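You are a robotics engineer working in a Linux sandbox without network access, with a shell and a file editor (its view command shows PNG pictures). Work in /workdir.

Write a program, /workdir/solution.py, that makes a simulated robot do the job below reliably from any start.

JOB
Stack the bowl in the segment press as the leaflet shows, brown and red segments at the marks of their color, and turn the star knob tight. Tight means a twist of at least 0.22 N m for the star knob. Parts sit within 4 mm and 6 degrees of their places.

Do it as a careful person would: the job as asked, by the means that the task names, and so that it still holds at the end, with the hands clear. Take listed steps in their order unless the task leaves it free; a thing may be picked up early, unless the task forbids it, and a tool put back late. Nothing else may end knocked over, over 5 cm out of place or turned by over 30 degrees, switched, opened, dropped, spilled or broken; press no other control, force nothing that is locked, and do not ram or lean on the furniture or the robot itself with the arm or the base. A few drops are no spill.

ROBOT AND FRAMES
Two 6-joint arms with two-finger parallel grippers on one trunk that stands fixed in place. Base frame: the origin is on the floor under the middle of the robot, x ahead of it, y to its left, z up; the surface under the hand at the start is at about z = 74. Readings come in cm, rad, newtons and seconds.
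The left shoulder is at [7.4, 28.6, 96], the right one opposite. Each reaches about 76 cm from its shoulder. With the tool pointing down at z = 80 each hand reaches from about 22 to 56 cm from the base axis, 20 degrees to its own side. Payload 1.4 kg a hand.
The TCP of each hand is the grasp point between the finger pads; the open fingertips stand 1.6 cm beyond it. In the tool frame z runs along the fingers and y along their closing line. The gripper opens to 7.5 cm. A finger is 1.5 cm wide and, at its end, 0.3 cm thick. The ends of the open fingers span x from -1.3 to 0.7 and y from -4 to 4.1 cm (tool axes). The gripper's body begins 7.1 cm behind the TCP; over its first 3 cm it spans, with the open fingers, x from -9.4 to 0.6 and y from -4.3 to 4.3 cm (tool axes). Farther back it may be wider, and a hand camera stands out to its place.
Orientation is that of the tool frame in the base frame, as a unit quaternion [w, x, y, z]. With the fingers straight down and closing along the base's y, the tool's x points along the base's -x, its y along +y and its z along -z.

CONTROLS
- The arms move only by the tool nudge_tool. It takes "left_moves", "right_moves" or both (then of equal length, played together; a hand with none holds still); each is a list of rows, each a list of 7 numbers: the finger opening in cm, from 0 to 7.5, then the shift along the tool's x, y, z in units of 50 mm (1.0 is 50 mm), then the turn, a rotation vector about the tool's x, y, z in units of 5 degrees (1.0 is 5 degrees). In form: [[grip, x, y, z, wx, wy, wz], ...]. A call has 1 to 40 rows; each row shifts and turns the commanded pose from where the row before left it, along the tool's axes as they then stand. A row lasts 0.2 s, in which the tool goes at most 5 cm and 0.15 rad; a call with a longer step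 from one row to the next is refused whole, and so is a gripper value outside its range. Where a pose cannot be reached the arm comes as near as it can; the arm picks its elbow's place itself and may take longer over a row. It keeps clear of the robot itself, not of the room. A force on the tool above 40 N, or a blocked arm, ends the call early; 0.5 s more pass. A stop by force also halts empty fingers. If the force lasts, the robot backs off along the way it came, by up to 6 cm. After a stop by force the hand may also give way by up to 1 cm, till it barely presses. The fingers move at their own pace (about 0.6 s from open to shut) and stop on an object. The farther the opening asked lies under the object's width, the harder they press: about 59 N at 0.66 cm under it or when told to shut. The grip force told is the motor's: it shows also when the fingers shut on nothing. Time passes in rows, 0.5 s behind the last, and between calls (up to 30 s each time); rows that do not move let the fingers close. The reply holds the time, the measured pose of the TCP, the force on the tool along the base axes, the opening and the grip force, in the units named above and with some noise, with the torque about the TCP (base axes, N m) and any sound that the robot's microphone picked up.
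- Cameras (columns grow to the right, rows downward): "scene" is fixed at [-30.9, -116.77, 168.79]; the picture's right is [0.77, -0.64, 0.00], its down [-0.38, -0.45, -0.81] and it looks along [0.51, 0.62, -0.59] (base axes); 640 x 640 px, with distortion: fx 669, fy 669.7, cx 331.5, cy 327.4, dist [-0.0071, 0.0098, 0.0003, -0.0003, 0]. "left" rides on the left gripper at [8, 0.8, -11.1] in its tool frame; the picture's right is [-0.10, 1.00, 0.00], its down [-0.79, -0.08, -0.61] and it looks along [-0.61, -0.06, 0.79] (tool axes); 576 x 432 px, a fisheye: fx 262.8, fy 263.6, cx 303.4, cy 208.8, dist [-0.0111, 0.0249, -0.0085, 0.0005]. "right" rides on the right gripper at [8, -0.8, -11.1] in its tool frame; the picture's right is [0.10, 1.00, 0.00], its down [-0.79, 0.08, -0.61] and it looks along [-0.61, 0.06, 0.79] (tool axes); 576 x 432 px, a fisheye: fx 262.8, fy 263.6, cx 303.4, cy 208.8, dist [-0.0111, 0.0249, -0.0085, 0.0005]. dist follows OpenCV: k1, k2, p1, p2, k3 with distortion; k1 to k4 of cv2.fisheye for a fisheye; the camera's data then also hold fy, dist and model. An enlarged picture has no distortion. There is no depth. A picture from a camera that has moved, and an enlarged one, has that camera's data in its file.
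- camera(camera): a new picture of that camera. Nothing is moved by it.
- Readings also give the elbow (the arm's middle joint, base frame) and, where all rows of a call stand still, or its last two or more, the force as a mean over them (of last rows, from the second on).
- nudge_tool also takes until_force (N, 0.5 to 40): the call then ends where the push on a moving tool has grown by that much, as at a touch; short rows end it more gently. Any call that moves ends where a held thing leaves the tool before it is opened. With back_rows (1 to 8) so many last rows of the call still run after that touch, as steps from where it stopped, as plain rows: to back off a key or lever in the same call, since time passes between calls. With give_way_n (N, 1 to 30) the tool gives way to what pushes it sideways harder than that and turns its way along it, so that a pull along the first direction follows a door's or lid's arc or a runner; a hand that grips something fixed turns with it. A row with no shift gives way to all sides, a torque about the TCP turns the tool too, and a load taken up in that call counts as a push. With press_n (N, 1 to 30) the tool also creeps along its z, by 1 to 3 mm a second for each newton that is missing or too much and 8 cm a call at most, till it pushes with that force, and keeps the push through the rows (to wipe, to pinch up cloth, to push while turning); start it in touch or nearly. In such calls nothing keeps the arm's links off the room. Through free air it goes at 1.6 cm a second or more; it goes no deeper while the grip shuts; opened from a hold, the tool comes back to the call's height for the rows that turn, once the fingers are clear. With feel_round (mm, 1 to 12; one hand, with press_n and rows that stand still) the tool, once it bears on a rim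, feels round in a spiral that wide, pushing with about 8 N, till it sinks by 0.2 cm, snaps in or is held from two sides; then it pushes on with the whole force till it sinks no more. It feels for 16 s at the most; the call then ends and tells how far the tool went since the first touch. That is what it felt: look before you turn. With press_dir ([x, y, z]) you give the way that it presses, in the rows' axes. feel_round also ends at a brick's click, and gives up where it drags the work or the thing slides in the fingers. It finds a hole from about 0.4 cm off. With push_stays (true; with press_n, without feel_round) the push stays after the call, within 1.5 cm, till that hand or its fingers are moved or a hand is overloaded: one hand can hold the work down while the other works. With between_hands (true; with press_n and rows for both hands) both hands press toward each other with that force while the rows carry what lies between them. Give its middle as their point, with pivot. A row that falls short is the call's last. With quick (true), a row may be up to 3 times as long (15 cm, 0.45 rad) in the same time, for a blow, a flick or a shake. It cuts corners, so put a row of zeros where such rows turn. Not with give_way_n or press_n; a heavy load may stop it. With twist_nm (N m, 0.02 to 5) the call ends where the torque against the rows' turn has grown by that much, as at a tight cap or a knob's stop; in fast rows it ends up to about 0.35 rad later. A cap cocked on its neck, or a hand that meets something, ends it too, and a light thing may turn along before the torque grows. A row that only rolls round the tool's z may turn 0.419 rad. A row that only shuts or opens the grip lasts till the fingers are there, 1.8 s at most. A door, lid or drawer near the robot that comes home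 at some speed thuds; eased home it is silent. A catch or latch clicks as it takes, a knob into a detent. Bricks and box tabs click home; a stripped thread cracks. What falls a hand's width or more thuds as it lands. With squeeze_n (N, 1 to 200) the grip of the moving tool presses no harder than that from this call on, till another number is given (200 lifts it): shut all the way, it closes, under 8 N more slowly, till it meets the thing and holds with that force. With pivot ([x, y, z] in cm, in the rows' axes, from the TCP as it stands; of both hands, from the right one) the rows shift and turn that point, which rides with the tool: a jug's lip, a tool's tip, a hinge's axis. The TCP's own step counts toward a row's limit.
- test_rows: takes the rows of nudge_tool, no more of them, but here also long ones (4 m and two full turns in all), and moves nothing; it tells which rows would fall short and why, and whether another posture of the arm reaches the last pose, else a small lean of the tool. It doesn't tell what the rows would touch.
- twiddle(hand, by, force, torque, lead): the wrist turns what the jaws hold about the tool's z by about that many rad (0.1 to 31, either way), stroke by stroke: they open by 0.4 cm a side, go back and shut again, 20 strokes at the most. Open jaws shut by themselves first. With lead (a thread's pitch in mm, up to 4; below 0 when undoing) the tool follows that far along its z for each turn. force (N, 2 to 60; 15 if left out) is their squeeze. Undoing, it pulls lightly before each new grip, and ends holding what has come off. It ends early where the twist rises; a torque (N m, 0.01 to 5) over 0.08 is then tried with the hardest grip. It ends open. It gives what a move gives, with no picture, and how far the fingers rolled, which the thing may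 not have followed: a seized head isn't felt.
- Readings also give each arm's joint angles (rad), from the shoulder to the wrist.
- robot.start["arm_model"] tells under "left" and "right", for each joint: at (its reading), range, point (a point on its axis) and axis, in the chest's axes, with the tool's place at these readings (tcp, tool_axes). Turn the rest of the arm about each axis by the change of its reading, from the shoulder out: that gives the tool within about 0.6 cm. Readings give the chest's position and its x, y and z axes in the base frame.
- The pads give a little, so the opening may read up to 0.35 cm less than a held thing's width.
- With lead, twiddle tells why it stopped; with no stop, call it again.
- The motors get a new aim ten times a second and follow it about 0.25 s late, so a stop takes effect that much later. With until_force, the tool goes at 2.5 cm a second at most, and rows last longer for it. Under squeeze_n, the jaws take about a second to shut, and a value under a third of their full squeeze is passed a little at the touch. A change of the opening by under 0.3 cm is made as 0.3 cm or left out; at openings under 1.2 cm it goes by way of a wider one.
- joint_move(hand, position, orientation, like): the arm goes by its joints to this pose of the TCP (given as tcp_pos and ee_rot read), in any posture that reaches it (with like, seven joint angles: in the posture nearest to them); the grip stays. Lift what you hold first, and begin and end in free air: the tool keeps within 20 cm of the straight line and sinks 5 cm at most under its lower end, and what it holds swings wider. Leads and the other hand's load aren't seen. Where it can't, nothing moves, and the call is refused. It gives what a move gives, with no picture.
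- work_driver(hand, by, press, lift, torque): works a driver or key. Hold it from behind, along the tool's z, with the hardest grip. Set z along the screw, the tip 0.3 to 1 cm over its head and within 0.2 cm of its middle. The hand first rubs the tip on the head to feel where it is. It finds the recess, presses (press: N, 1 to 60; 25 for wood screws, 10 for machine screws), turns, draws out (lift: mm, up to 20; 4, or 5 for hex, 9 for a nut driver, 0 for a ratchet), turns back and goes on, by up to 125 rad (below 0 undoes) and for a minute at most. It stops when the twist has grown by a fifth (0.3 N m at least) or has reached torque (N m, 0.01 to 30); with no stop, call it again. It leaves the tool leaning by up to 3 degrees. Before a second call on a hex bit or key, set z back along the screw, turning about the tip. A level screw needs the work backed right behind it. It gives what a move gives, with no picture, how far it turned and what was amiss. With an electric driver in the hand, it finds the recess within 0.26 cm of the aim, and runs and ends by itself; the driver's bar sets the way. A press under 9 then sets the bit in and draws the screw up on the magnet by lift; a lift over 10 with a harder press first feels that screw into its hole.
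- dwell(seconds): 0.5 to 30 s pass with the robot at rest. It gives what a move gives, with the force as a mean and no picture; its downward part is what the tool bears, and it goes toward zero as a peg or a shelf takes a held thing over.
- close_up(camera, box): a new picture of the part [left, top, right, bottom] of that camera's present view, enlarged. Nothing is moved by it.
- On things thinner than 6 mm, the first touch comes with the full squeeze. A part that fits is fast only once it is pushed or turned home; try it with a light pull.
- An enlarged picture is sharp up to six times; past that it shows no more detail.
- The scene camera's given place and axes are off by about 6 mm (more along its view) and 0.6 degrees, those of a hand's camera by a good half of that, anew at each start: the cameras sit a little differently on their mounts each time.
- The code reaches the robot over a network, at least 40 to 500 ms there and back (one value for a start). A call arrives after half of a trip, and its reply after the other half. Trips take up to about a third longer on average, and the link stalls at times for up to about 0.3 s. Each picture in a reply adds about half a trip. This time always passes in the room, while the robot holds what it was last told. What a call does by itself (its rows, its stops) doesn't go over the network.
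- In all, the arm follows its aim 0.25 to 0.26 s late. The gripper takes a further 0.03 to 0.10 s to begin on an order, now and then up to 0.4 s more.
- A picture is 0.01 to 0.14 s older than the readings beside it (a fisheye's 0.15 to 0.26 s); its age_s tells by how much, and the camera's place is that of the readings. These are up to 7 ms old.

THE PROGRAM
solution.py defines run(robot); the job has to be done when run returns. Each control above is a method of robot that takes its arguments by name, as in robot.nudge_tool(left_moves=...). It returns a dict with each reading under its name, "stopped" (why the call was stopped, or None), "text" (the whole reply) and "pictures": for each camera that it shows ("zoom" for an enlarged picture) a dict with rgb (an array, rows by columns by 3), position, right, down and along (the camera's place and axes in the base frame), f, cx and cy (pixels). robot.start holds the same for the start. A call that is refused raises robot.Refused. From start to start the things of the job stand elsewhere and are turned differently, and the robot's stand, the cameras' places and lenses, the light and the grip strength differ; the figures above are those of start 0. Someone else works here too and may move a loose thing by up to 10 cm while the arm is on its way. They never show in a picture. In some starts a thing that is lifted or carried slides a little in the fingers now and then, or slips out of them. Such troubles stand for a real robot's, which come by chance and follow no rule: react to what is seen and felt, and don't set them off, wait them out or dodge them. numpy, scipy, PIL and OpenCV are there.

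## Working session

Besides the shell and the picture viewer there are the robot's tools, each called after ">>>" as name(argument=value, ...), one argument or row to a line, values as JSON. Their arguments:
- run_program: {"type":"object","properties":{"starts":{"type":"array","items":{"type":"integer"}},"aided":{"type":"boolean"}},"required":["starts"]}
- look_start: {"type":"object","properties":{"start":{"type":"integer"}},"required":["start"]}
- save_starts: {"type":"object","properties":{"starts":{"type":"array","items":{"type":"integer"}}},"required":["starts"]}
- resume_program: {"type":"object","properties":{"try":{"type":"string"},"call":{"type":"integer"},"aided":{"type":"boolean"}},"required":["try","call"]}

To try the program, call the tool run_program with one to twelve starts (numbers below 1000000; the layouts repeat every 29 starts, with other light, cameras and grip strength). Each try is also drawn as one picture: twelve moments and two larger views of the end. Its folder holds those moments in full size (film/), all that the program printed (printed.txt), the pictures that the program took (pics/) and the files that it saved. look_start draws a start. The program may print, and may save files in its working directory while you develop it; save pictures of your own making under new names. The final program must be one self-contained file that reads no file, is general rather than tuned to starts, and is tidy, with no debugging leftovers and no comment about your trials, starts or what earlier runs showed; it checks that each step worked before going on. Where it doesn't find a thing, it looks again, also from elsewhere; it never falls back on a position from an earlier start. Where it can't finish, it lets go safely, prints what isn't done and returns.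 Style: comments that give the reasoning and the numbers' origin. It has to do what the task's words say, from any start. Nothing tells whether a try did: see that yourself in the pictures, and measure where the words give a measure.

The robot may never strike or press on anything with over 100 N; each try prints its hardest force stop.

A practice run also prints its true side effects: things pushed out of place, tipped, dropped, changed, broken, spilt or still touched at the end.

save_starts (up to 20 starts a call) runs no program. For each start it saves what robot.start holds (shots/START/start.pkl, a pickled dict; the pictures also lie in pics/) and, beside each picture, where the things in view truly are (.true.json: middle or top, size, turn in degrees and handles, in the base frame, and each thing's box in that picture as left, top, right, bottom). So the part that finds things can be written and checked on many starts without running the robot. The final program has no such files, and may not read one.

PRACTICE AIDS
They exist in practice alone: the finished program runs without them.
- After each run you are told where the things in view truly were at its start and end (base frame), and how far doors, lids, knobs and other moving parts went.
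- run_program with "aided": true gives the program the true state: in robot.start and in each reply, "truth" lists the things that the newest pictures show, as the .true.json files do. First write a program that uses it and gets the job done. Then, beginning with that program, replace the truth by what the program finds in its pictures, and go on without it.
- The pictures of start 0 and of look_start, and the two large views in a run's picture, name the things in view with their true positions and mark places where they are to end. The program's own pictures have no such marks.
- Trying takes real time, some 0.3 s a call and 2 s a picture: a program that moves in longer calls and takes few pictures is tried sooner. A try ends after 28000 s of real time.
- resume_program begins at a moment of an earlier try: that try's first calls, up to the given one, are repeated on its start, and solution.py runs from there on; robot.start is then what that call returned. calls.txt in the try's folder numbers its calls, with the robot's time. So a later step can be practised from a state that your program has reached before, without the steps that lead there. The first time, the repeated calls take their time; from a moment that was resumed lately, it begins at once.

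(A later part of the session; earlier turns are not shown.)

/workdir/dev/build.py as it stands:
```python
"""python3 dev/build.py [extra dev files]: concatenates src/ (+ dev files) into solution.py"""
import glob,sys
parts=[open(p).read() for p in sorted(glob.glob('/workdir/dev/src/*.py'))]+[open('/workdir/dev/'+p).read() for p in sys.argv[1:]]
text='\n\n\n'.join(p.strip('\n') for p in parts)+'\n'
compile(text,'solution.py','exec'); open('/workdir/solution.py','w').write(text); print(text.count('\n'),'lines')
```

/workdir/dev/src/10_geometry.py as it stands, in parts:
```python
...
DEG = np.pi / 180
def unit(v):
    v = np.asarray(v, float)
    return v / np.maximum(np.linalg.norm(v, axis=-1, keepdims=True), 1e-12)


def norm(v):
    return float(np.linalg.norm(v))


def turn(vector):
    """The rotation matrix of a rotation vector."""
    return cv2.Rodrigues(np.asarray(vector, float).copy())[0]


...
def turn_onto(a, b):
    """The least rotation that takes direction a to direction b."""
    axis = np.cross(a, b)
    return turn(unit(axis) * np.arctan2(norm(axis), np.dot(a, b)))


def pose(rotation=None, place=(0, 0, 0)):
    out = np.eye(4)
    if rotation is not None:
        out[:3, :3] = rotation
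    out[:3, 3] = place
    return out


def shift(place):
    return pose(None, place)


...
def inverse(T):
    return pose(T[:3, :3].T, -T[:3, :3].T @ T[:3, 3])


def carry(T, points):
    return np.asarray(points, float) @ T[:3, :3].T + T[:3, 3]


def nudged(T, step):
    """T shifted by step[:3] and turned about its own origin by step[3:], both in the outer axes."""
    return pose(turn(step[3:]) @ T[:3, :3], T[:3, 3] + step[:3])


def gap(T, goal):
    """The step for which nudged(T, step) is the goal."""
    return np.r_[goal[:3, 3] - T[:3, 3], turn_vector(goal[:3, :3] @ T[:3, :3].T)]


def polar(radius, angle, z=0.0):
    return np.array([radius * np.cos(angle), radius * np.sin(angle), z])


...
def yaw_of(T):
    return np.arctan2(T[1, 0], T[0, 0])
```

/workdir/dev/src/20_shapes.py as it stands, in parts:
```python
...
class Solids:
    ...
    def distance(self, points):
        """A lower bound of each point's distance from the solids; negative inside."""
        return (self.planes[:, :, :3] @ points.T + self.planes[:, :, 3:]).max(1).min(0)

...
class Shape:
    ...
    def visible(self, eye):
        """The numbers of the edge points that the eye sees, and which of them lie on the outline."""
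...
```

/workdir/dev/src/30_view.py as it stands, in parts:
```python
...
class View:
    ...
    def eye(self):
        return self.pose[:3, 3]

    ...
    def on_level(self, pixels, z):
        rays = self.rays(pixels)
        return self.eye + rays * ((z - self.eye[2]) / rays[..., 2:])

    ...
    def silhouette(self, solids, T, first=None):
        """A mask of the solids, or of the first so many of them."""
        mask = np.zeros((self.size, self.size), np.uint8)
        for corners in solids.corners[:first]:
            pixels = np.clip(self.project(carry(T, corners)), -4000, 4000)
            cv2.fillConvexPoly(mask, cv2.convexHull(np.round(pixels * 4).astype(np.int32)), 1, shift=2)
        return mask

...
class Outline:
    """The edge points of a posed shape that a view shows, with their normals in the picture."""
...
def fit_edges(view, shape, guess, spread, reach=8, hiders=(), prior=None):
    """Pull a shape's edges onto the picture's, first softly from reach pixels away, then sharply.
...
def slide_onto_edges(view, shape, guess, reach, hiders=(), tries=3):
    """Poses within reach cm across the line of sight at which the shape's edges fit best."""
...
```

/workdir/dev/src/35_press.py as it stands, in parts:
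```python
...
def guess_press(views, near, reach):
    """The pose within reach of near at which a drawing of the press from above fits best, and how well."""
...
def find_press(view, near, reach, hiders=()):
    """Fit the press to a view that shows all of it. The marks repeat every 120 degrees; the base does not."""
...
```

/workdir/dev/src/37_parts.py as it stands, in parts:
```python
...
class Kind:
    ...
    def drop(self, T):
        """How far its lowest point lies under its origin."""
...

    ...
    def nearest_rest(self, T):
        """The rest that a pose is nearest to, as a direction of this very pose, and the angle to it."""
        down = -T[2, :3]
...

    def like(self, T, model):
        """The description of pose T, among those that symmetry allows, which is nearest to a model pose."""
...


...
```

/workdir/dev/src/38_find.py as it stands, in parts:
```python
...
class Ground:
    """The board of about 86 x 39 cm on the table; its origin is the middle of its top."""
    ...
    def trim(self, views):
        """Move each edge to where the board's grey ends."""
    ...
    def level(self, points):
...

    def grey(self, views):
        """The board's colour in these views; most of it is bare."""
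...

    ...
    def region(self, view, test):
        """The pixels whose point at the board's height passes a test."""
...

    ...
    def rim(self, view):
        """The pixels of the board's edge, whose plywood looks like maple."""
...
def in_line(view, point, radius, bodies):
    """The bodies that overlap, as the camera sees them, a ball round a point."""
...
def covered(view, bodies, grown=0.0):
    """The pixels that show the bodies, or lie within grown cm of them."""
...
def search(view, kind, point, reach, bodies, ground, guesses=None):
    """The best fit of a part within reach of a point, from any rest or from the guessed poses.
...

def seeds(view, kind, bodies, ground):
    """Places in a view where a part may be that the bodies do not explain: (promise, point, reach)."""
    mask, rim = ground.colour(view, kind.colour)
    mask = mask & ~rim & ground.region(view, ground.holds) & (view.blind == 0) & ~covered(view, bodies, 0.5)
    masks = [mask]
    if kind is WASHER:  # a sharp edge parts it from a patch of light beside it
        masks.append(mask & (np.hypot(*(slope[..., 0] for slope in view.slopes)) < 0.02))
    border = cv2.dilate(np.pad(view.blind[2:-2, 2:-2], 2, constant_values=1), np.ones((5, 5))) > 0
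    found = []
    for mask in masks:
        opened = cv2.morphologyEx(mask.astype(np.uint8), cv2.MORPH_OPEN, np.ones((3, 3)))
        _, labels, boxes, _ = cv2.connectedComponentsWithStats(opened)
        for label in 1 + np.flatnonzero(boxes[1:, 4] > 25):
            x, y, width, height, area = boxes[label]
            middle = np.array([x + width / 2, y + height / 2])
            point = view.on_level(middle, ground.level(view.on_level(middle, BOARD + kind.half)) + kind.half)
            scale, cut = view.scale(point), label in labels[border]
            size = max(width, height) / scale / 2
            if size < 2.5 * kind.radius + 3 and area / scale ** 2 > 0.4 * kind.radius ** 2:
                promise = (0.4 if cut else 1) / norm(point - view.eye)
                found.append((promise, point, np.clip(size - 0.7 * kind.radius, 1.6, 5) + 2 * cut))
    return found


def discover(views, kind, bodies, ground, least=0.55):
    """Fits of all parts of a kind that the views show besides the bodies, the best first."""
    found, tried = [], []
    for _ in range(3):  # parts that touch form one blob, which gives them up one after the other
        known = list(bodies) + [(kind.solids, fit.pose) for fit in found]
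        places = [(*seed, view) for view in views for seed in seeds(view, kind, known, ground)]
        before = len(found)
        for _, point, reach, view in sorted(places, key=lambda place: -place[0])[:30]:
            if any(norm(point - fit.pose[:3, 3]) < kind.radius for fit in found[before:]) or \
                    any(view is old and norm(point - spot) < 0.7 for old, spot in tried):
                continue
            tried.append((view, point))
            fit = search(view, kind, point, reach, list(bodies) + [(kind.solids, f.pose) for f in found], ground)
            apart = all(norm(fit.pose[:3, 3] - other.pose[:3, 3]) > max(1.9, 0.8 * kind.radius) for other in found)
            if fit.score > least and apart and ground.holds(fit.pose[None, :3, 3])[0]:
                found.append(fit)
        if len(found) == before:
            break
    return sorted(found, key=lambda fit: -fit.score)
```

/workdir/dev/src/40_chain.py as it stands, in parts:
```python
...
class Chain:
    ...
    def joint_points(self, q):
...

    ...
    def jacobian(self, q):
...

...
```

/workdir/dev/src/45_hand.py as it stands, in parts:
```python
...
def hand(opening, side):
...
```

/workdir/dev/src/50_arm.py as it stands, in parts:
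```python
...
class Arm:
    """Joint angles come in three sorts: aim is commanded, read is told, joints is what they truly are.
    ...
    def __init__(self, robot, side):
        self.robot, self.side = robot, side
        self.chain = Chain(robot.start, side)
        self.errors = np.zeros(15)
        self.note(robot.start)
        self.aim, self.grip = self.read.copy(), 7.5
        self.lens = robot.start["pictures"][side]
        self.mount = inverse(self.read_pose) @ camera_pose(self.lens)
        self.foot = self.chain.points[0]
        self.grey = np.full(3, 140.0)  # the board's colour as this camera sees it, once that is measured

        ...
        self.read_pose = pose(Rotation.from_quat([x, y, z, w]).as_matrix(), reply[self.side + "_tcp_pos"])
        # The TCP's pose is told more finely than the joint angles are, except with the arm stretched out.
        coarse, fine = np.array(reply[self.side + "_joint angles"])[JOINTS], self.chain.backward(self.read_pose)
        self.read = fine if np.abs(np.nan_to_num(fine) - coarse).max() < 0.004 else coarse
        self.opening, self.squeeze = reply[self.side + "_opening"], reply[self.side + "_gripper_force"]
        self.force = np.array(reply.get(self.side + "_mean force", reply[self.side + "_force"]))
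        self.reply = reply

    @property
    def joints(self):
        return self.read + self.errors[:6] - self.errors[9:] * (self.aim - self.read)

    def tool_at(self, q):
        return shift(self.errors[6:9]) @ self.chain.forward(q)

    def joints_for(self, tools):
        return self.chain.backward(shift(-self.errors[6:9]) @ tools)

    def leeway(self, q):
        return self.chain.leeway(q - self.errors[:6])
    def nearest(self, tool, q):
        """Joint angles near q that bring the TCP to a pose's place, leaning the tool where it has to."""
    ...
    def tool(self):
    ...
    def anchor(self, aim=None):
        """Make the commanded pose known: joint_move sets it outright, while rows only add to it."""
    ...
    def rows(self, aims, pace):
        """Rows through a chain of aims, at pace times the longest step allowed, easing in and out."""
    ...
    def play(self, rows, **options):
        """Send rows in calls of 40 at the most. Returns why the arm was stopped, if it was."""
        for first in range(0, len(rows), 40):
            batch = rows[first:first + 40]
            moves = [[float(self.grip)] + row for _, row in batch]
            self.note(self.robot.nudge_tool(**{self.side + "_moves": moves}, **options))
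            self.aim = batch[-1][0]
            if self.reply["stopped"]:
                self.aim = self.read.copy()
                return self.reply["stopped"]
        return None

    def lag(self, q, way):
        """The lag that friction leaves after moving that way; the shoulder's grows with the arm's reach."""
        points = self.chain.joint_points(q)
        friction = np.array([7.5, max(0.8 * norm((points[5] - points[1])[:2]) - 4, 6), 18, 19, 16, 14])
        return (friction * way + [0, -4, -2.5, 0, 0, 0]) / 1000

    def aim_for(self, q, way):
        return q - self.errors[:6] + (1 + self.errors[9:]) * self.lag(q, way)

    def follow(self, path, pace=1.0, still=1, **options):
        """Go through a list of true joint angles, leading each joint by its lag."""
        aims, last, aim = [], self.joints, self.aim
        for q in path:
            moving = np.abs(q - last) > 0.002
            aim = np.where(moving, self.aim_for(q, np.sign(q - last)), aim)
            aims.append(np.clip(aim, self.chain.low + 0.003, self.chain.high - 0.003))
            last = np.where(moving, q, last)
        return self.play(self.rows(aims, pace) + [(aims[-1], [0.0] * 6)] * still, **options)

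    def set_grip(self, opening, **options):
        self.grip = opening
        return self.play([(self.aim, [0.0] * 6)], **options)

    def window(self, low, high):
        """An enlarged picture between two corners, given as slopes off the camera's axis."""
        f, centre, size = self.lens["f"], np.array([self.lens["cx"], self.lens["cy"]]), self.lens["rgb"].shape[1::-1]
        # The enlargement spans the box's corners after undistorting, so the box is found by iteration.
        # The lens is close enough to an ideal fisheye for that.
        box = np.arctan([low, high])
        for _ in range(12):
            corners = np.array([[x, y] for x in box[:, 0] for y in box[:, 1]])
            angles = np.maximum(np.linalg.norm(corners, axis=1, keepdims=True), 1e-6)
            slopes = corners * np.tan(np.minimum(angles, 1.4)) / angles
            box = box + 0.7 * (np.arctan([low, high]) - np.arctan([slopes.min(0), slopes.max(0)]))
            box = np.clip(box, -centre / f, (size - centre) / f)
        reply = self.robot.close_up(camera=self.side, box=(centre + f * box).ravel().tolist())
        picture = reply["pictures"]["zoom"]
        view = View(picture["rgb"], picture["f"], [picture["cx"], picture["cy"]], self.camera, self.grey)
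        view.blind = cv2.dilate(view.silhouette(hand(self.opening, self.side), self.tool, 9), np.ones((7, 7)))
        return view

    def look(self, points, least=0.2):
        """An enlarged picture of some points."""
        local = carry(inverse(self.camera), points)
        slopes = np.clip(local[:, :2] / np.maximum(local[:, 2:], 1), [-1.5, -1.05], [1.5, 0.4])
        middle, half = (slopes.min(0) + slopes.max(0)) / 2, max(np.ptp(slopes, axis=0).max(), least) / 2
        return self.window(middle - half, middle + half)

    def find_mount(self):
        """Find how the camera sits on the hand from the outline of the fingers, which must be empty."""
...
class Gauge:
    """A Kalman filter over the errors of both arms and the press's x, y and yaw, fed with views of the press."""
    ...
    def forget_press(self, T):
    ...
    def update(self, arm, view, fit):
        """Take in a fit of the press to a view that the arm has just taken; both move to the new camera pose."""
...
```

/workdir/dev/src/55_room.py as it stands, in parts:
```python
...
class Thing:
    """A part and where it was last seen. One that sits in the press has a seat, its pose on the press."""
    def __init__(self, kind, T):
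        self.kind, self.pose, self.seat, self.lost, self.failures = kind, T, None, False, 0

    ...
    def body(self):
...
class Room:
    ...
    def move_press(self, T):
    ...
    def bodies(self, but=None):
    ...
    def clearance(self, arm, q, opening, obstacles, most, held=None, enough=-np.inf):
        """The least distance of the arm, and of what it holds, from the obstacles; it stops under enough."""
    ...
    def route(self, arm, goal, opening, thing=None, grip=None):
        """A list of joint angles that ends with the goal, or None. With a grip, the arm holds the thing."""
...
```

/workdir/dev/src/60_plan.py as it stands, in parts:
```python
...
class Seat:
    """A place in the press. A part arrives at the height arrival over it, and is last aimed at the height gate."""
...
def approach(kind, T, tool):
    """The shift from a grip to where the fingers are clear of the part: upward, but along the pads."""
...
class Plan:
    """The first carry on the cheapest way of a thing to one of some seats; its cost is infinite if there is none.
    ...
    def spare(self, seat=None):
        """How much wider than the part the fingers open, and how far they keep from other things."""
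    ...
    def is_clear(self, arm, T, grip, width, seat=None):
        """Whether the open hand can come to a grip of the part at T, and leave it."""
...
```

```bash
cd /workdir
cd dev; python3 - <<'E'
p='src/50_arm.py'; s=open(p).read()
s=s.replace('''        self.errors = np.zeros(15)
''','''        self.errors, self.learnt = np.zeros(15), np.zeros((2, 6))
''')
old=s[s.index('    def lag(self, q, way):'):s.index('    def set_grip(')]
s=s.replace(old,'''    def lag(self, q, way):
        """The lag that friction leaves after moving that way; the shoulder's grows with the arm's reach."""
        points = self.chain.joint_points(q)
        friction = np.array([7.5, max(0.8 * norm((points[5] - points[1])[:2]) - 4, 6), 18, 19, 16, 14])
        return (friction * way + [0, -4, -2.5, 0, 0, 0]) / 1000 + np.where(way > 0, *self.learnt)

    def follow(self, path, pace=0.7, still=2, free=True, **options):
        """Go through a list of true joint angles, leading each joint by its lag.

        After a move through free air, what the lags turned out to be is kept for the next small one.
        """
        aims, last, aim, ways = [], self.joints, self.aim, np.zeros(6)
        for q in path:
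            moving = np.abs(q - last) > 0.0008
            ways = np.where(moving, np.sign(q - last), ways)
            aim = np.where(moving, q - self.errors[:6] + (1 + self.errors[9:]) * self.lag(q, ways), aim)
            aims.append(np.clip(aim, self.chain.low + 0.003, self.chain.high - 0.003))
            last = np.where(moving, q, last)
        far = np.abs(last - self.joints).max() > 0.25
        stopped = self.play(self.rows(aims, pace) + [(aims[-1], [0.0] * 6)] * still, **options)
        if free and not stopped:
            surprise = self.aim - self.read - self.lag(last, ways)
            self.learnt += 0.7 * surprise * [ways > 0, ways < 0]
            self.learnt = np.clip(self.learnt * (0.4 if far else 1), -0.012, 0.012)
        return stopped

    def glide(self, goal, pace=0.35, **options):
        """Move the tool along a straight line, leaning it where its pose cannot be reached."""
        start, path = self.tool, [self.joints]
        step = gap(start, goal)
        for share in np.linspace(0, 1, int(norm(step[:3]) / 2.5) + 2)[1:]:
            T = nudged(start, share * step)
            q = self.joints_for(T)
            path.append(q if self.leeway(q) > 0.02 else self.nearest(T, path[-1]))
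        return self.follow(path[1:], pace, **options)

    def correct(self, goal, weights=(1, 1, 0.4, 5, 5, 5)):
        """One small move toward a pose. Each joint that moves misses by some mrad, so few are moved, and
        rather those at the wrist. Returns whether a move was worth making."""
        q, weights = self.joints, np.array(weights)
        miss, J = weights * gap(self.tool, goal), weights[:, None] * self.chain.jacobian(q)
        options = []
        for chosen in np.ndindex((2,) * 6):
            step = np.linalg.lstsq(J * chosen, miss, rcond=1e-6)[0]
            turning = np.sign(step) != np.sign(self.aim - self.read)
            scatter = np.linalg.norm(J, axis=0) * chosen * np.where(turning, 0.0025, 0.0012)
            options.append((norm(miss - J @ step) ** 2 + norm(scatter) ** 2, chosen, step))
        _, chosen, step = min(options, key=lambda option: option[0])
        if any(chosen):
            self.follow([q + step], 0.3)
        return any(chosen)

    def settle(self, goal, within, tries=3):
        for _ in range(tries):
            miss = gap(self.tool, goal)
            if norm(miss * [1, 1, 1, 5, 5, 5]) < within or not self.correct(goal, (1, 1, 1, 5, 5, 5)):
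                break

''')
s=s.replace('''            if self.reply["stopped"]:
                self.aim = self.read.copy()
                return self.reply["stopped"]
''','''            stopped = self.reply["stopped"]
            if stopped:
                self.anchor(self.read.copy())
                return stopped
''')
s=s.replace('''    def look(self, points, least=0.2):''','''    def look_round(self):
        """A wide picture of what lies under and round the fingers."""
        return self.window([-0.68, -1.0], [0.68, 0.36])

    def look(self, points, least=0.2):''')
open(p,'w').write(s)

p='src/38_find.py'; s=open(p).read()
s=s.replace('''def seeds(view, kind, bodies, ground):
    """Places in a view where a part may be that the bodies do not explain: (promise, point, reach)."""''','''def resting_point(view, pixel, kind, bodies, ground):
    """Where a part's middle is, if it shows at that pixel and rests on the ground or on a body."""
    points = view.on_level(np.tile(pixel, (60, 1)), np.linspace(BOARD + 14, TABLE, 60)[:, None])
    under = points - Z * kind.half
    borne = under[:, 2] <= ground.level(points) + 0.15
    for solids, T in bodies:
        borne |= solids.distance(carry(inverse(T), under)) < -0.05
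    return points[borne.argmax()]


def seeds(view, kind, bodies, ground, anywhere):
    """Places in a view where a part may be that the bodies do not explain: (promise, point, reach).

    The press and its marks show many colours, so it is searched only if the part may be anywhere.
    """''')
s=s.replace('''    mask = mask & ~rim & ground.region(view, ground.holds) & (view.blind == 0) & ~covered(view, bodies, 0.5)
''','''    known = [(solids, T) for solids, T in bodies if not anywhere or (
        solids is not PRESS.solids and getattr(solids, "colour", None) == kind.colour)]
    mask = mask & ~rim & ground.region(view, ground.holds) & (view.blind == 0) & ~covered(view, known, 0.5)
''')
s=s.replace('''            middle = np.array([x + width / 2, y + height / 2])
            point = view.on_level(middle, ground.level(view.on_level(middle, BOARD + kind.half)) + kind.half)
''','''            point = resting_point(view, [x + width / 2, y + height / 2], kind, bodies if anywhere else [], ground)
''')
s=s.replace("def discover(views, kind, bodies, ground, least=0.55):","def discover(views, kind, bodies, ground, least=0.55, anywhere=False):").replace("seeds(view, kind, known, ground)]","seeds(view, kind, known, ground, anywhere)]")
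s=s.replace('''    known = [(solids, T) for solids, T in bodies if not anywhere or (
        solids is not PRESS.solids and getattr(solids, "colour", None) == kind.colour)]
''','''    alike = [other.solids for other in STOCK if other.colour == kind.colour]
    known = [(solids, T) for solids, T in bodies if not anywhere or solids in alike]
''')
open(p,'w').write(s)
E
cat > src/70_sight.py <<'E'
# ---------------------------------------------------------------------------------------------
# Keeping track of the press and the parts with the hands' cameras.
# ---------------------------------------------------------------------------------------------
DOWN = np.diag([-1.0, 1, -1])  # fingers straight down, camera toward the robot


class Stuck(Exception):
    """The job cannot go on."""


class Lookout:
    def __init__(self, robot):
        self.arms = [Arm(robot, side) for side in ("left", "right")]
        self.room, self.gauge = Room(self.arms), Gauge(self.arms)
        self.random = np.random.default_rng(0)

    def overhead(self, arm, bearing):
        """Joint angles from which the camera sees a third of the table; bearing counts outward."""
        bearing *= np.sign(arm.foot[1])
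        R = turn(Z * bearing) @ turn(-Y * 12 * DEG) @ DOWN
        return arm.joints_for(pose(R, arm.foot * [1, 1, 0] + polar(16, bearing, 113) - R @ arm.mount[:3, 3]))

    def travel(self, arm, goal, thing=None, grip=None, pace=0.7):
        """Go to joint angles by a clear way, with the other arm parked. Returns whether the arm got there."""
        other = self.arms[1 - self.arms.index(arm)]
        for mover, q in ((other, self.overhead(other, 55 * DEG)), (arm, goal)):
            if mover is arm or np.abs(mover.joints - q).max() > 0.2:
                opening = max(mover.opening, mover.grip) if grip is None else mover.opening
                way = self.room.route(mover, q, opening, *((thing, grip) if mover is arm else ()))
                if way is None or mover.follow(way, pace):
                    return False
        return True

    def vantages(self, arm, point, distance):
        """Joint angles from which the camera sees a point from about that far, the best first."""
        count, random = 3000, self.random
        toward = np.arctan2(*(point - arm.foot)[1::-1])
        sights = np.array([polar(np.sin(slant), way, -np.cos(slant)) for slant, way in zip(
            random.uniform(0, 62 * DEG, count), toward + random.normal(0, 0.6, count))])
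        ranges = distance * random.uniform(0.85, 1.9, count)
        seen = arm.mount[:3, :3] @ unit([0, -0.5, 1])  # the point is to show well clear of the fingers
        tools = np.tile(np.eye(4), (count, 1, 1))
        for T, sight, roll, far in zip(tools, sights, random.uniform(-2, 2, count), ranges):
            R = turn(Z * (toward + roll)) @ DOWN
            T[:3, :3] = turn_onto(R @ seen, sight) @ R
            T[:3, 3] = point - far * sight - T[:3, :3] @ arm.mount[:3, 3]
        joints = arm.joints_for(tools)
        costs = 3 * np.abs(ranges / distance - 1) + 1.5 * (1 + sights[:, 2]) + 0.2 * np.abs(joints[:, 5])
        obstacles = self.room.obstacles()
        for number in np.argsort(np.where(arm.leeway(joints) > 0.12, costs, np.inf)):
            if arm.leeway(joints[number]) > 0.12 and \
                    self.room.clearance(arm, joints[number], 3, obstacles, 3.5, None, 3.5) >= 3.5:
                yield joints[number]

    def visit(self, arm, point, distance, count):
        """Take the arm to several vantages that differ from each other, pausing at each."""
        visited = []
        for q in self.vantages(arm, point, distance):
            if all(norm((q - old) * [3, 2, 2, 1.5, 2, 1]) > 1.3 for old in visited) and self.travel(arm, q):
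                visited.append(q)
                yield
                if len(visited) == count:
                    return

    def tiles(self, arm):
        """Six pictures that cover what the arm can see of the table, each with the readings it was taken at."""
        views = []
        for bearing in (45, 0, -45):
            if self.travel(arm, self.overhead(arm, bearing * DEG), pace=1):
                views += [arm.window([left, -1.0], [left + 1.2, 0.2]) for left in (-1.15, -0.05)]
        return views

    def prepare(self):
        """Raise the hands, find the press, calibrate both arms on it, and map the board."""
        room = self.room
        for arm in self.arms:
            arm.anchor()
            if arm.tool[2, 3] < 98:
                arm.glide(shift(Z * (98 - arm.tool[2, 3])) @ arm.tool, 0.5)
        views = []
        for arm in self.arms:
            arm.set_grip(3.5)
            if self.travel(arm, self.overhead(arm, -20 * DEG)):
                for _ in range(3):
                    if arm.find_mount() or not self.travel(arm, arm.joints + [0.15, 0, 0, 0, 0, 0]):
                        break
            arm.grip = 0.0  # shut fingers hide the least
            views += self.tiles(arm)
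        score, guess = guess_press(views, [42, 0], 55)
        if guess is None:
            raise Stuck("the press was not found")
        room.press = guess
        self.gauge.forget_press(guess)
        for arm in sorted(self.arms, key=lambda arm: norm(arm.foot - guess[:3, 3])):
            if not self.study_press(arm, 4):
                raise Stuck("the press was not recognised from close by")
        for view in views:
            view.pose = view.arm.camera_at(*view.readings)
        room.ground = Ground(views, room.press[:3, 3])
        for arm in self.arms:
            arm.grey[:] = room.ground.grey([view for view in views if view.arm is arm])
        room.ground.trim(views)
        for kind, count in STOCK.items():
            fits = discover(views, kind, room.bodies(), room.ground)[:count]
            room.things += [Thing(kind, fit.pose) for fit in fits]
            room.things += [Thing(kind, None) for _ in range(count - len(fits))]

    def study_press(self, arm, count):
        """Look at the whole press from several sides. Returns whether it was seen."""
        room, seen = self.room, 0
        for _ in self.visit(arm, room.press[:3, 3] + 3 * Z, 33, count + 3):
            centre = room.press[:3, 3]
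            view = arm.look([centre + offset for offset in (15 * X, -15 * X, 15 * Y, -15 * Y, 17 * Z)])
            fit = find_press(view, centre, 8, [(t.kind.solids, t.seat) for t in room.things if t.seat is not None])
            if fit.match > 0.5:
                self.gauge.update(arm, view, fit)
                room.move_press(self.gauge.press)
                seen += 1
            if seen == count:
                break
        return seen > 0

    def see_press(self, arm, view, held=None):
        """The press's pose in a picture taken close over it, or None."""
        room = self.room
        hiders = [t.body for t in room.things if not t.lost and t is not held] + ([held.body] if held else [])
        spread = [0.6, 0.6, 0.6, 0.012, 0.012, 0.03]
        fit = fit_edges(view, PRESS, room.press, spread, 12, hiders)
        if fit.match < 0.6:
            others = [fit_edges(view, PRESS, T, spread, 12, hiders)
                      for T in slide_onto_edges(view, PRESS, room.press, 2, hiders)]
            fit = max([fit] + others, key=lambda fit: fit.match)
        if fit.match < 0.42 or fit.count < 100:
            return None
        self.gauge.update(arm, view, fit)
        room.move_press(self.gauge.press)
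        return fit.pose

    def see_held(self, arm, view, thing, grip, pinch, loose):
        """The grip as a picture shows it. The pads square the part, but it may slide and turn between them."""
        kind, guess = thing.kind, arm.tool @ inverse(grip)
        R, lever = arm.tool[:3, :3], guess[:3, 3] - carry(arm.tool, Z * (TIP - 0.6))
        mix = np.block([[R, np.cross(lever, R.T).T * -1], [np.zeros((3, 3)), R]])
        square = 0.15 if pinch.cost >= 6 else 0.03
        spread = mix @ np.diag(np.square([0.5, 0.15, 0.5, square, 0.2, square])) @ mix.T
        view.blind, blind = cv2.dilate(view.silhouette(hand(arm.opening, arm.side), arm.tool, 9), None), view.blind
        # The fingers hide only what lies behind them, and the part is partly before them.
        fingers = [(hand(arm.opening - 0.1, arm.side), arm.tool)]
        view.blind = np.zeros_like(blind)
        fit = fit_edges(view, kind.shape, guess, spread, 16 if loose else 8, fingers)
        if fit.match < 0.6:
            tilted = [nudged(guess, mix @ [0, 0, 0, 0, angle, 0]) for angle in (-0.5, -0.25, 0, 0.25, 0.5)]
            starts = [T for start in tilted for T in slide_onto_edges(view, kind.shape, start, 1.0, fingers, 2)]
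            others = [fit_edges(view, kind.shape, T, spread, 12, fingers) for T in starts]
            fit = max([fit] + others, key=lambda other: other.match + 0.04 * (other is fit))
        view.blind = blind
        thing.pose = kind.like(fit.pose, guess) if fit.match > 0.25 else guess
        return inverse(thing.pose) @ arm.tool, fit

    def refit(self, view, thing, careful):
        """Fit a resting thing near its last pose, and failing that in any pose."""
        kind, room, point = thing.kind, self.room, thing.pose[:3, 3]
        fit = search(view, kind, point, 1.8, room.bodies(thing), room.ground, [thing.pose])
        if fit.score < (0.75 if careful else 0.55):
            other = search(view, kind, point, 2.5, room.bodies(thing), room.ground)
            fit = other if other.score > fit.score + 0.03 else fit
        return fit

    def observe(self, arm, view, target=None, held=None):
        """Bring the loose things near the hand up to date, and find those that are not where they were."""
        room = self.room
        near = [t for t in room.things if t.seat is None and not t.lost and t is not held
                and norm(t.pose[:3, 3] - arm.tool[:3, 3]) < 14 + t.kind.radius]
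        for thing in sorted(near, key=lambda t: t is not target):
            shape, hiders = thing.kind.shape, in_line(view, thing.pose[:3, 3], thing.kind.radius, room.bodies(thing))
            whole = len(shape.visible(carry(inverse(thing.pose), view.eye))[0])
            if thing is target or len(Outline(view, shape, thing.pose, hiders, 9999)) > 0.8 * whole:
                fit = self.refit(view, thing, thing is target)
                thing.lost = fit.score < 0.45
                if fit.score > 0.65 or (thing is target and not thing.lost):
                    thing.pose, thing.score = thing.kind.like(fit.pose, thing.pose), fit.score
        self.recover([view])

    def recover(self, views, anywhere=False):
        """Give what the views show besides the known things to the lost ones."""
        for kind in STOCK:
            lost = [t for t in self.room.things if t.lost and t.kind is kind]
            if lost:
                for fit in discover(views, kind, self.room.bodies(), self.room.ground, 0.6, anywhere)[:len(lost)]:
                    thing = min(lost, key=lambda t: np.inf if t.pose is None else norm((t.pose - fit.pose)[:3, 3]))
                    thing.pose, thing.lost = fit.pose, False
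                    lost.remove(thing)

    def hunt(self, thing):
        """Look for a lost thing round its last place, then over the whole table."""
        if thing.pose is not None:
            point = np.r_[thing.pose[:2, 3], BOARD]
            arm = min(self.arms, key=lambda arm: norm(arm.foot - point))
            arm.grip = 0.0
            for _ in self.visit(arm, point, 30, 3):
                view = arm.look([point + polar(15, angle) for angle in POCKETS])
                for anywhere in (False, norm(point - self.room.press[:3, 3]) < 22):
                    self.recover([view], anywhere)
                if not thing.lost:
                    return
        for arm in self.arms:
            arm.grip = 0.0
            views = self.tiles(arm)
            for anywhere in (False, True):
                self.recover(views, anywhere)
            if not thing.lost:
                return
E
cat > src/80_job.py <<'E'
# ---------------------------------------------------------------------------------------------
# The job: carrying the parts to their seats in the leaflet's order.
# ---------------------------------------------------------------------------------------------
def leaflet():
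    """The seats, step by step. Heights add up from the parts' own; a ring meets the spider's step at its rim."""
    pockets = [Seat(kind, FLOOR, 6.69, angle, DIVIDER_TOP)
               for kind, angle in zip([PADAUK, MAPLE, WALNUT, MAPLE] * 3, POCKETS)]
    rings = [[Seat(kind, 4.8 + 1.9 * level, rim=5.75 + 1.93 * level)] for level, kind in enumerate(RINGS)]
    return [pockets[::2], pockets[1::2], [Seat(SPIDER, BOSS_TOP, angle=60 * DEG)], *rings,
            [Seat(DISC, 10.5)], [Seat(WASHER, 13.5)], [Seat(KNOB, 15.0)]]


class Job(Lookout):
    def __init__(self, robot):
        super().__init__(robot)
        self.steps = leaflet()

    def work(self):
        self.prepare()
        for _ in range(90):
            seats = next(filter(None, ([s for s in step if s.thing is None] for step in self.steps)), None)
            if not seats:
                return
            plan = self.choose(seats)
            grip = self.pick(plan)
            if grip is not None:
                self.put(plan, grip)
        raise Stuck("too many attempts failed")

    def choose(self, seats):
        """The cheapest carry that serves these seats."""
        room = self.room
        for thing in room.things:
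            if thing.lost and (thing.pose is not None or any(seat.kind is thing.kind for seat in seats)):
                self.hunt(thing)
        things = [t for t in room.things if t.seat is None and not t.lost and any(s.kind is t.kind for s in seats)]
        plans = []
        for effort in range(3):
            for thing in sorted(things, key=lambda t: norm((t.pose - room.press)[:2, 3]) + 20 * t.failures):
                plans.append(Plan(room, thing, [seat for seat in seats if seat.kind is thing.kind], effort))
                if effort and plans[-1].cost < np.inf:
                    break
            best = min(plans, key=lambda plan: plan.cost + 3 * plan.thing.failures, default=None)
            if best and best.cost < (np.inf if effort else 1.7 * CARRY_COST):
                return best
        raise Stuck(f"no way was found to bring a {seats[0].kind.name} to the press")

    def pick(self, plan):
        """Take the thing as planned and lift it. Returns the grip, or None if the hand stayed empty."""
        arm, thing, kind, width = plan.arm, plan.thing, plan.thing.kind, plan.pinch.width
        thing.failures += 1
        arm.grip = width + plan.spare()[0]
        for _ in range(3):
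            expected = thing.pose @ plan.grip
            if not self.travel(arm, arm.joints_for(shift(approach(kind, thing.pose, expected)) @ expected)):
                return None
            self.observe(arm, arm.look_round(), thing)
            plan.obstacles, tool = self.room.obstacles(thing), thing.pose @ plan.grip
            miss = gap(expected, tool)
            if thing.lost or norm(miss[3:]) > 0.3 or not plan.is_clear(arm, thing.pose, plan.grip, width):
                thing.failures -= 0.7
                return None
            if norm(miss[:3]) < 1.2:
                break
        away = approach(kind, thing.pose, tool)
        stopped = arm.glide(shift(2.5 * unit(away)) @ tool, still=0, free=False) or arm.glide(shift(0.25 * Z) @ tool)
        if not stopped:
            arm.settle(tool, 0.12)
            grip = inverse(thing.pose) @ arm.tool
            arm.set_grip(0.0, squeeze_n=kind.squeeze)
        if stopped or not self.holds(arm, plan):
            arm.set_grip(width + plan.spare()[0])
            arm.glide(shift(away) @ arm.tool)
            return None
        # Closing has centred the part.
        grip = grip @ shift(-Y * carry(inverse(grip), plan.pinch.point)[1])
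        arm.glide(shift(Z * HOVER) @ arm.tool)
        return grip if self.still_holds(arm, plan, grip) else None

    def holds(self, arm, plan):
        return max(plan.pinch.width - 0.9, 0.2) < arm.opening < plan.pinch.width + 0.7

    def still_holds(self, arm, plan, grip):
        if not self.holds(arm, plan):
            plan.thing.pose, plan.thing.lost = arm.tool @ inverse(grip), True
        return not plan.thing.lost

    def put(self, plan, grip):
        arm, thing, room = plan.arm, plan.thing, self.room
        grip, _ = self.see_held(arm, arm.look_round(), thing, grip, plan.pinch, True)
        seat = plan.seat
        if seat:
            goal = shift(Z * seat.arrival) @ plan.target @ grip
        else:
            goal = plan.target @ plan.grip
            T = goal @ inverse(grip)
            goal = shift(Z * (HOVER + BOARD + thing.kind.drop(T) - T[2, 3])) @ goal
        q = arm.joints_for(goal)
        if not self.travel(arm, q if arm.leeway(q) > 0.03 else arm.nearest(goal, arm.joints), thing, grip):
            if self.still_holds(arm, plan, grip):
                raise Stuck("no route")
        if not self.still_holds(arm, plan, grip):
            return
        if seat:
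            self.insert(plan, grip)
        else:
            self.lay_down(plan, grip)

    def lay_down(self, plan, grip):
        arm, thing, kind = plan.arm, plan.thing, plan.thing.kind
        view = arm.look_round()
        grip, _ = self.see_held(arm, view, thing, grip, plan.pinch, False)
        self.observe(arm, view, held=thing)
        goal = shift(Z * (BOARD + kind.drop(thing.pose) - thing.pose[2, 3])) @ arm.tool
        arm.glide(goal, 0.25, free=False)
        T = arm.tool @ inverse(grip)
        R = turn_onto(T[:3, :3] @ kind.nearest_rest(T)[0], -Z) @ T[:3, :3]
        thing.pose = pose(R, [*T[:2, 3], BOARD + kind.drop(R)])
        arm.set_grip(plan.pinch.width + plan.spare()[0])
        arm.glide(shift(approach(kind, thing.pose, arm.tool)) @ arm.tool)
        self.observe(arm, arm.look_round(), thing)
        thing.failures = 0

    def sight(self, plan, grip):
        """From one picture: the grip, and the pose that the part is to have in its seat."""
        arm, thing = plan.arm, plan.thing
        view = arm.look_round()
        grip, _ = self.see_held(arm, view, thing, grip, plan.pinch, False)
        press = self.see_press(arm, view, thing)
        if press is None:
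            raise Stuck("press not seen")
        thing.pose = arm.tool @ inverse(grip)
        return grip, thing.kind.like(press @ plan.seat.pose, thing.pose)

    def insert(self, plan, grip):
        arm, thing, kind, seat = plan.arm, plan.thing, plan.thing.kind, plan.seat
        grip, target = self.sight(plan, grip)
        for attempt in range(5):
            arm.glide(shift(Z * seat.gate) @ target @ grip)
            for _ in range(5):
                grip, target = self.sight(plan, grip)
                miss = gap(thing.pose, shift(Z * seat.gate) @ target)
                say("gate", miss * [10, 10, 10, 57, 57, 57])
                if norm(miss[:2]) < 0.06 and norm(miss[3:]) < 0.03 or not arm.correct(shift(Z * seat.gate) @ target @ grip):
                    break
            depth = min(seat.gate, 1.8)
            arm.glide(shift(Z * (seat.gate - depth - 0.15)) @ target @ grip, 0.15, free=False)
            grip, target = self.sight(plan, grip)
            miss = gap(thing.pose, shift(Z * (seat.gate - depth)) @ target)
            say("down", miss * [10, 10, 10, 57, 57, 57], arm.force)
            if miss[2] > -0.25 - 0.4 * (depth < seat.gate):
                break
        if depth < seat.gate:
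            arm.glide(shift(-0.1 * Z) @ target @ grip, 0.25, free=False)
            grip, target = self.sight(plan, grip)
            say("seat", gap(thing.pose, target) * [10, 10, 10, 57, 57, 57], arm.force)
        arm.set_grip(plan.pinch.width + plan.spare(seat)[0])
        arm.glide(shift(Z * max(HOVER, approach(kind, target, arm.tool)[2])) @ arm.tool, free=False)
        view = arm.look_round()
        thing.pose = target
        press = self.see_press(arm, view)
        fit = fit_edges(view, kind.shape, kind.like(press @ seat.pose, target), [0.4, 0.4, 0.4, 0.1, 0.1, 0.1], 12, self.room.bodies(thing))
        miss = gap(fit.pose, kind.like(press @ seat.pose, fit.pose))
        say("left", miss * [10, 10, 10, 57, 57, 57], fit.match)
        thing.pose = fit.pose
        if norm(miss[:3]) < 0.35 and norm(miss[3:]) < 0.09 or kind.radius > 3:
            thing.seat, seat.thing = inverse(press) @ fit.pose, thing


def run(robot):
    job = Job(robot)
    try:
        job.work()
    except Stuck as reason:
        print("Not done:", reason)
E
python3 - <<'E'
p='/workdir/dev/src/50_arm.py'; s=open(p).read()
s=s.replace('''    @property
    def joints(self):
        return self.read + self.errors[:6] - self.errors[9:] * (self.aim - self.read)
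''','''    def joints_at(self, read, aim):
        return read + self.errors[:6] - self.errors[9:] * (aim - read)

    @property
    def joints(self):
        return self.joints_at(self.read, self.aim)
''')
s=s.replace('''    @property
    def camera(self):
        return self.tool @ self.mount
''','''    def camera_at(self, read, aim):
        return self.tool_at(self.joints_at(read, aim)) @ self.mount

    @property
    def camera(self):
        return self.tool @ self.mount
''')
s=s.replace('''np.ones((7, 7)))
        return view''','''np.ones((7, 7)))
        view.arm, view.readings = self, (self.read, self.aim)
        return view''')
open(p,'w').write(s)
p='/workdir/dev/src/55_room.py'; s=open(p).read()
s=s.replace("self.kind, self.pose, self.seat, self.lost, self.failures = kind, T, None, False, 0","self.kind, self.pose, self.seat, self.lost, self.failures = kind, T, None, T is None, 0")
open(p,'w').write(s)
p='/workdir/dev/src/70_sight.py'; s=open(p).read()
s=s.replace("        view.blind, blind = cv2.dilate(view.silhouette(hand(arm.opening, arm.side), arm.tool, 9), None), view.blind\n","")
s=s.replace("        view.blind = np.zeros_like(blind)\n","        view.blind, blind = np.zeros_like(view.blind), view.blind\n")
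s=s.replace("thing.pose, thing.score = thing.kind.like(fit.pose, thing.pose), fit.score","thing.pose = thing.kind.like(fit.pose, thing.pose)")
s=s.replace("np.cross(lever, R.T).T * -1]","np.cross(R.T, lever).T]")
open(p,'w').write(s)
E
cat > hook.py <<'E'
import pickle, time, traceback, os
np.set_printoptions(suppress=True,linewidth=200,precision=1)
LOG=[]; NZ=[0]; JOB=[None]; TRACE=open('trace.txt','w'); T0=time.process_time()
def now(): return max(a.reply['t'] for a in JOB[0].arms) if JOB[0] else 0
def say(*a): print(f'{now():6.1f} z{NZ[0]-1}',*[np.round(x,2) if isinstance(x,float) else x for x in a],file=TRACE,flush=True)
def save_log(): pickle.dump(LOG,open('log.pkl','wb'))
def state(a): return dict(side=a.side,aim=a.aim.copy(),read=a.read.copy(),errors=a.errors.copy(),opening=a.opening,grip=a.grip,force=a.force,torque=a.reply[a.side+'_torque'],mount=a.mount.copy(),t=a.reply['t'],grey=a.grey.copy(),tool=a.tool,learnt=a.learnt.copy())
def wrapm(cls,name):
    def deco(f):
        old=getattr(cls,name); setattr(cls,name,lambda self,*a,**k:f(old,self,*a,**k))
    return deco
@wrapm(Arm,'play')
def _(old,self,rows,**o):
    before=state(self); out=old(self,rows,**o)
    LOG.append(dict(state(self),what='play',before=before,aims=np.array([r[0] for r in rows]),stopped=out,options=o))
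    return out
@wrapm(Arm,'note')
def _(old,self,reply):
    old(self,reply); t=reply.get('text','')
    head=t[:t.find('t: ')] if 't: ' in t else t[:200]
    if reply.get('stopped') or any(w in t for w in('short','cannot','sound','thud','reach')): say('   !!',self.side,reply.get('stopped'),'|',' '.join(l for l in t.split('\n') if not l.startswith(('left','right','chest','t:')))[:400])
@wrapm(Arm,'window')
def _(old,self,low,high):
    v=old(self,low,high); v.number=NZ[0]; NZ[0]+=1
    LOG.append(dict(state(self),what='view',zoom=v.number,pose=v.pose.copy(),low=low,high=high)); return v
def notefit(what,view,kind,fit,**k): LOG.append(dict(what='fit',tag=what,zoom=view.number,kind=kind,pose=inverse(view.pose)@fit.pose,match=fit.match,score=fit.score,count=fit.count,**k))
@wrapm(Arm,'find_mount')
def _(old,self):
    m=self.mount.copy(); ok=old(self); say('mount',self.side,ok,gap(m,self.mount)*[10,10,10,1000,1000,1000]); return ok
@wrapm(Gauge,'update')
def _(old,self,arm,view,fit):
    e=gap(fit.pose,self.press); old(self,arm,view,fit); notefit('press',view,'press',fit)
    if JOB[0].room.ground is None or fit.match<.55 or norm(e[:3])>.5: say('   press',arm.side,fit.match,fit.count,e*[10,10,10,57,57,57])
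@wrapm(Lookout,'see_held')
def _(old,self,arm,view,thing,grip,pinch,loose):
    g,fit=old(self,arm,view,thing,grip,pinch,loose); notefit('held',view,thing.kind.name,fit); d=gap(inverse(grip),inverse(g))*[10,10,10,57,57,57]
    if loose or np.abs(d).max()>1.5 or fit.match<.4: say('   held',fit.match,fit.count,d,'open',arm.opening)
    return g,fit
@wrapm(Lookout,'refit')
def _(old,self,view,thing,careful):
    fit=old(self,view,thing,careful); notefit('rest',view,thing.kind.name,fit); d=gap(thing.pose,thing.kind.like(fit.pose,thing.pose))*[10,10,10,57,57,57]
    if careful or fit.score<.6 or np.abs(d).max()>12: say('   refit','TARGET' if careful else '',thing.kind.name,thing.pose[:3,3],fit.score,d)
    return fit
@wrapm(Lookout,'hunt')
def _(old,self,thing):
    say('HUNT',thing.kind.name,None if thing.pose is None else thing.pose[:3,3]); old(self,thing); say('  ->',thing.lost or thing.pose[:3,3])
@wrapm(Lookout,'prepare')
def _(old,self):
    JOB[0]=self; old(self); say('press',self.room.press[:3,3],yaw_of(self.room.press)/DEG,'board',self.room.ground.pose[:2,3],self.room.ground.half)
    say('map',' '.join(f"{t.kind.name[0]}{t.kind.name.split()[-1][0]}"+('LOST' if t.lost else f"{t.pose[:2,3].round().astype(int)}t{np.degrees(np.arccos(min(1,abs(t.pose[2,2])))):.0f}") for t in self.room.things))
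def lean(T): return round(float(np.degrees(np.arccos(min(1,-T[2,2])))))
@wrapm(Job,'choose')
def _(old,self,seats):
    save_log(); p=old(self,seats); t=p.thing
    say(f'PLAN {t.kind.name} {t.pose[:3,3]} {p.arm.side} -> ',f'seat {yaw_of(p.seat.pose)/DEG:.0f}' if p.seat else p.target[:2,3],f'cost {p.cost:.0f} effort {p.effort} pinch {p.pinches.index(p.pinch)} lean {lean(t.pose@p.grip)} {lean(p.target@p.grip)} cpu {time.process_time()-T0:.0f}'); return p
@wrapm(Room,'route')
def _(old,self,arm,goal,*a):
    w=old(self,arm,goal,*a)
    if w is None: say('   NO ROUTE',arm.side,arm.tool[:3,3],arm.tool_at(goal)[:3,3])
    return w
_run=run
def run(robot):
    pickle.dump({k:v for k,v in robot.start.items()},open('start.pkl','wb'))
    try: _run(robot)
    except Exception: say(traceback.format_exc()); print(traceback.format_exc()[-600:])
    save_log(); say('END cpu',time.process_time()-T0)
E
python3 build.py hook.py
```

```text
2081 lines
```

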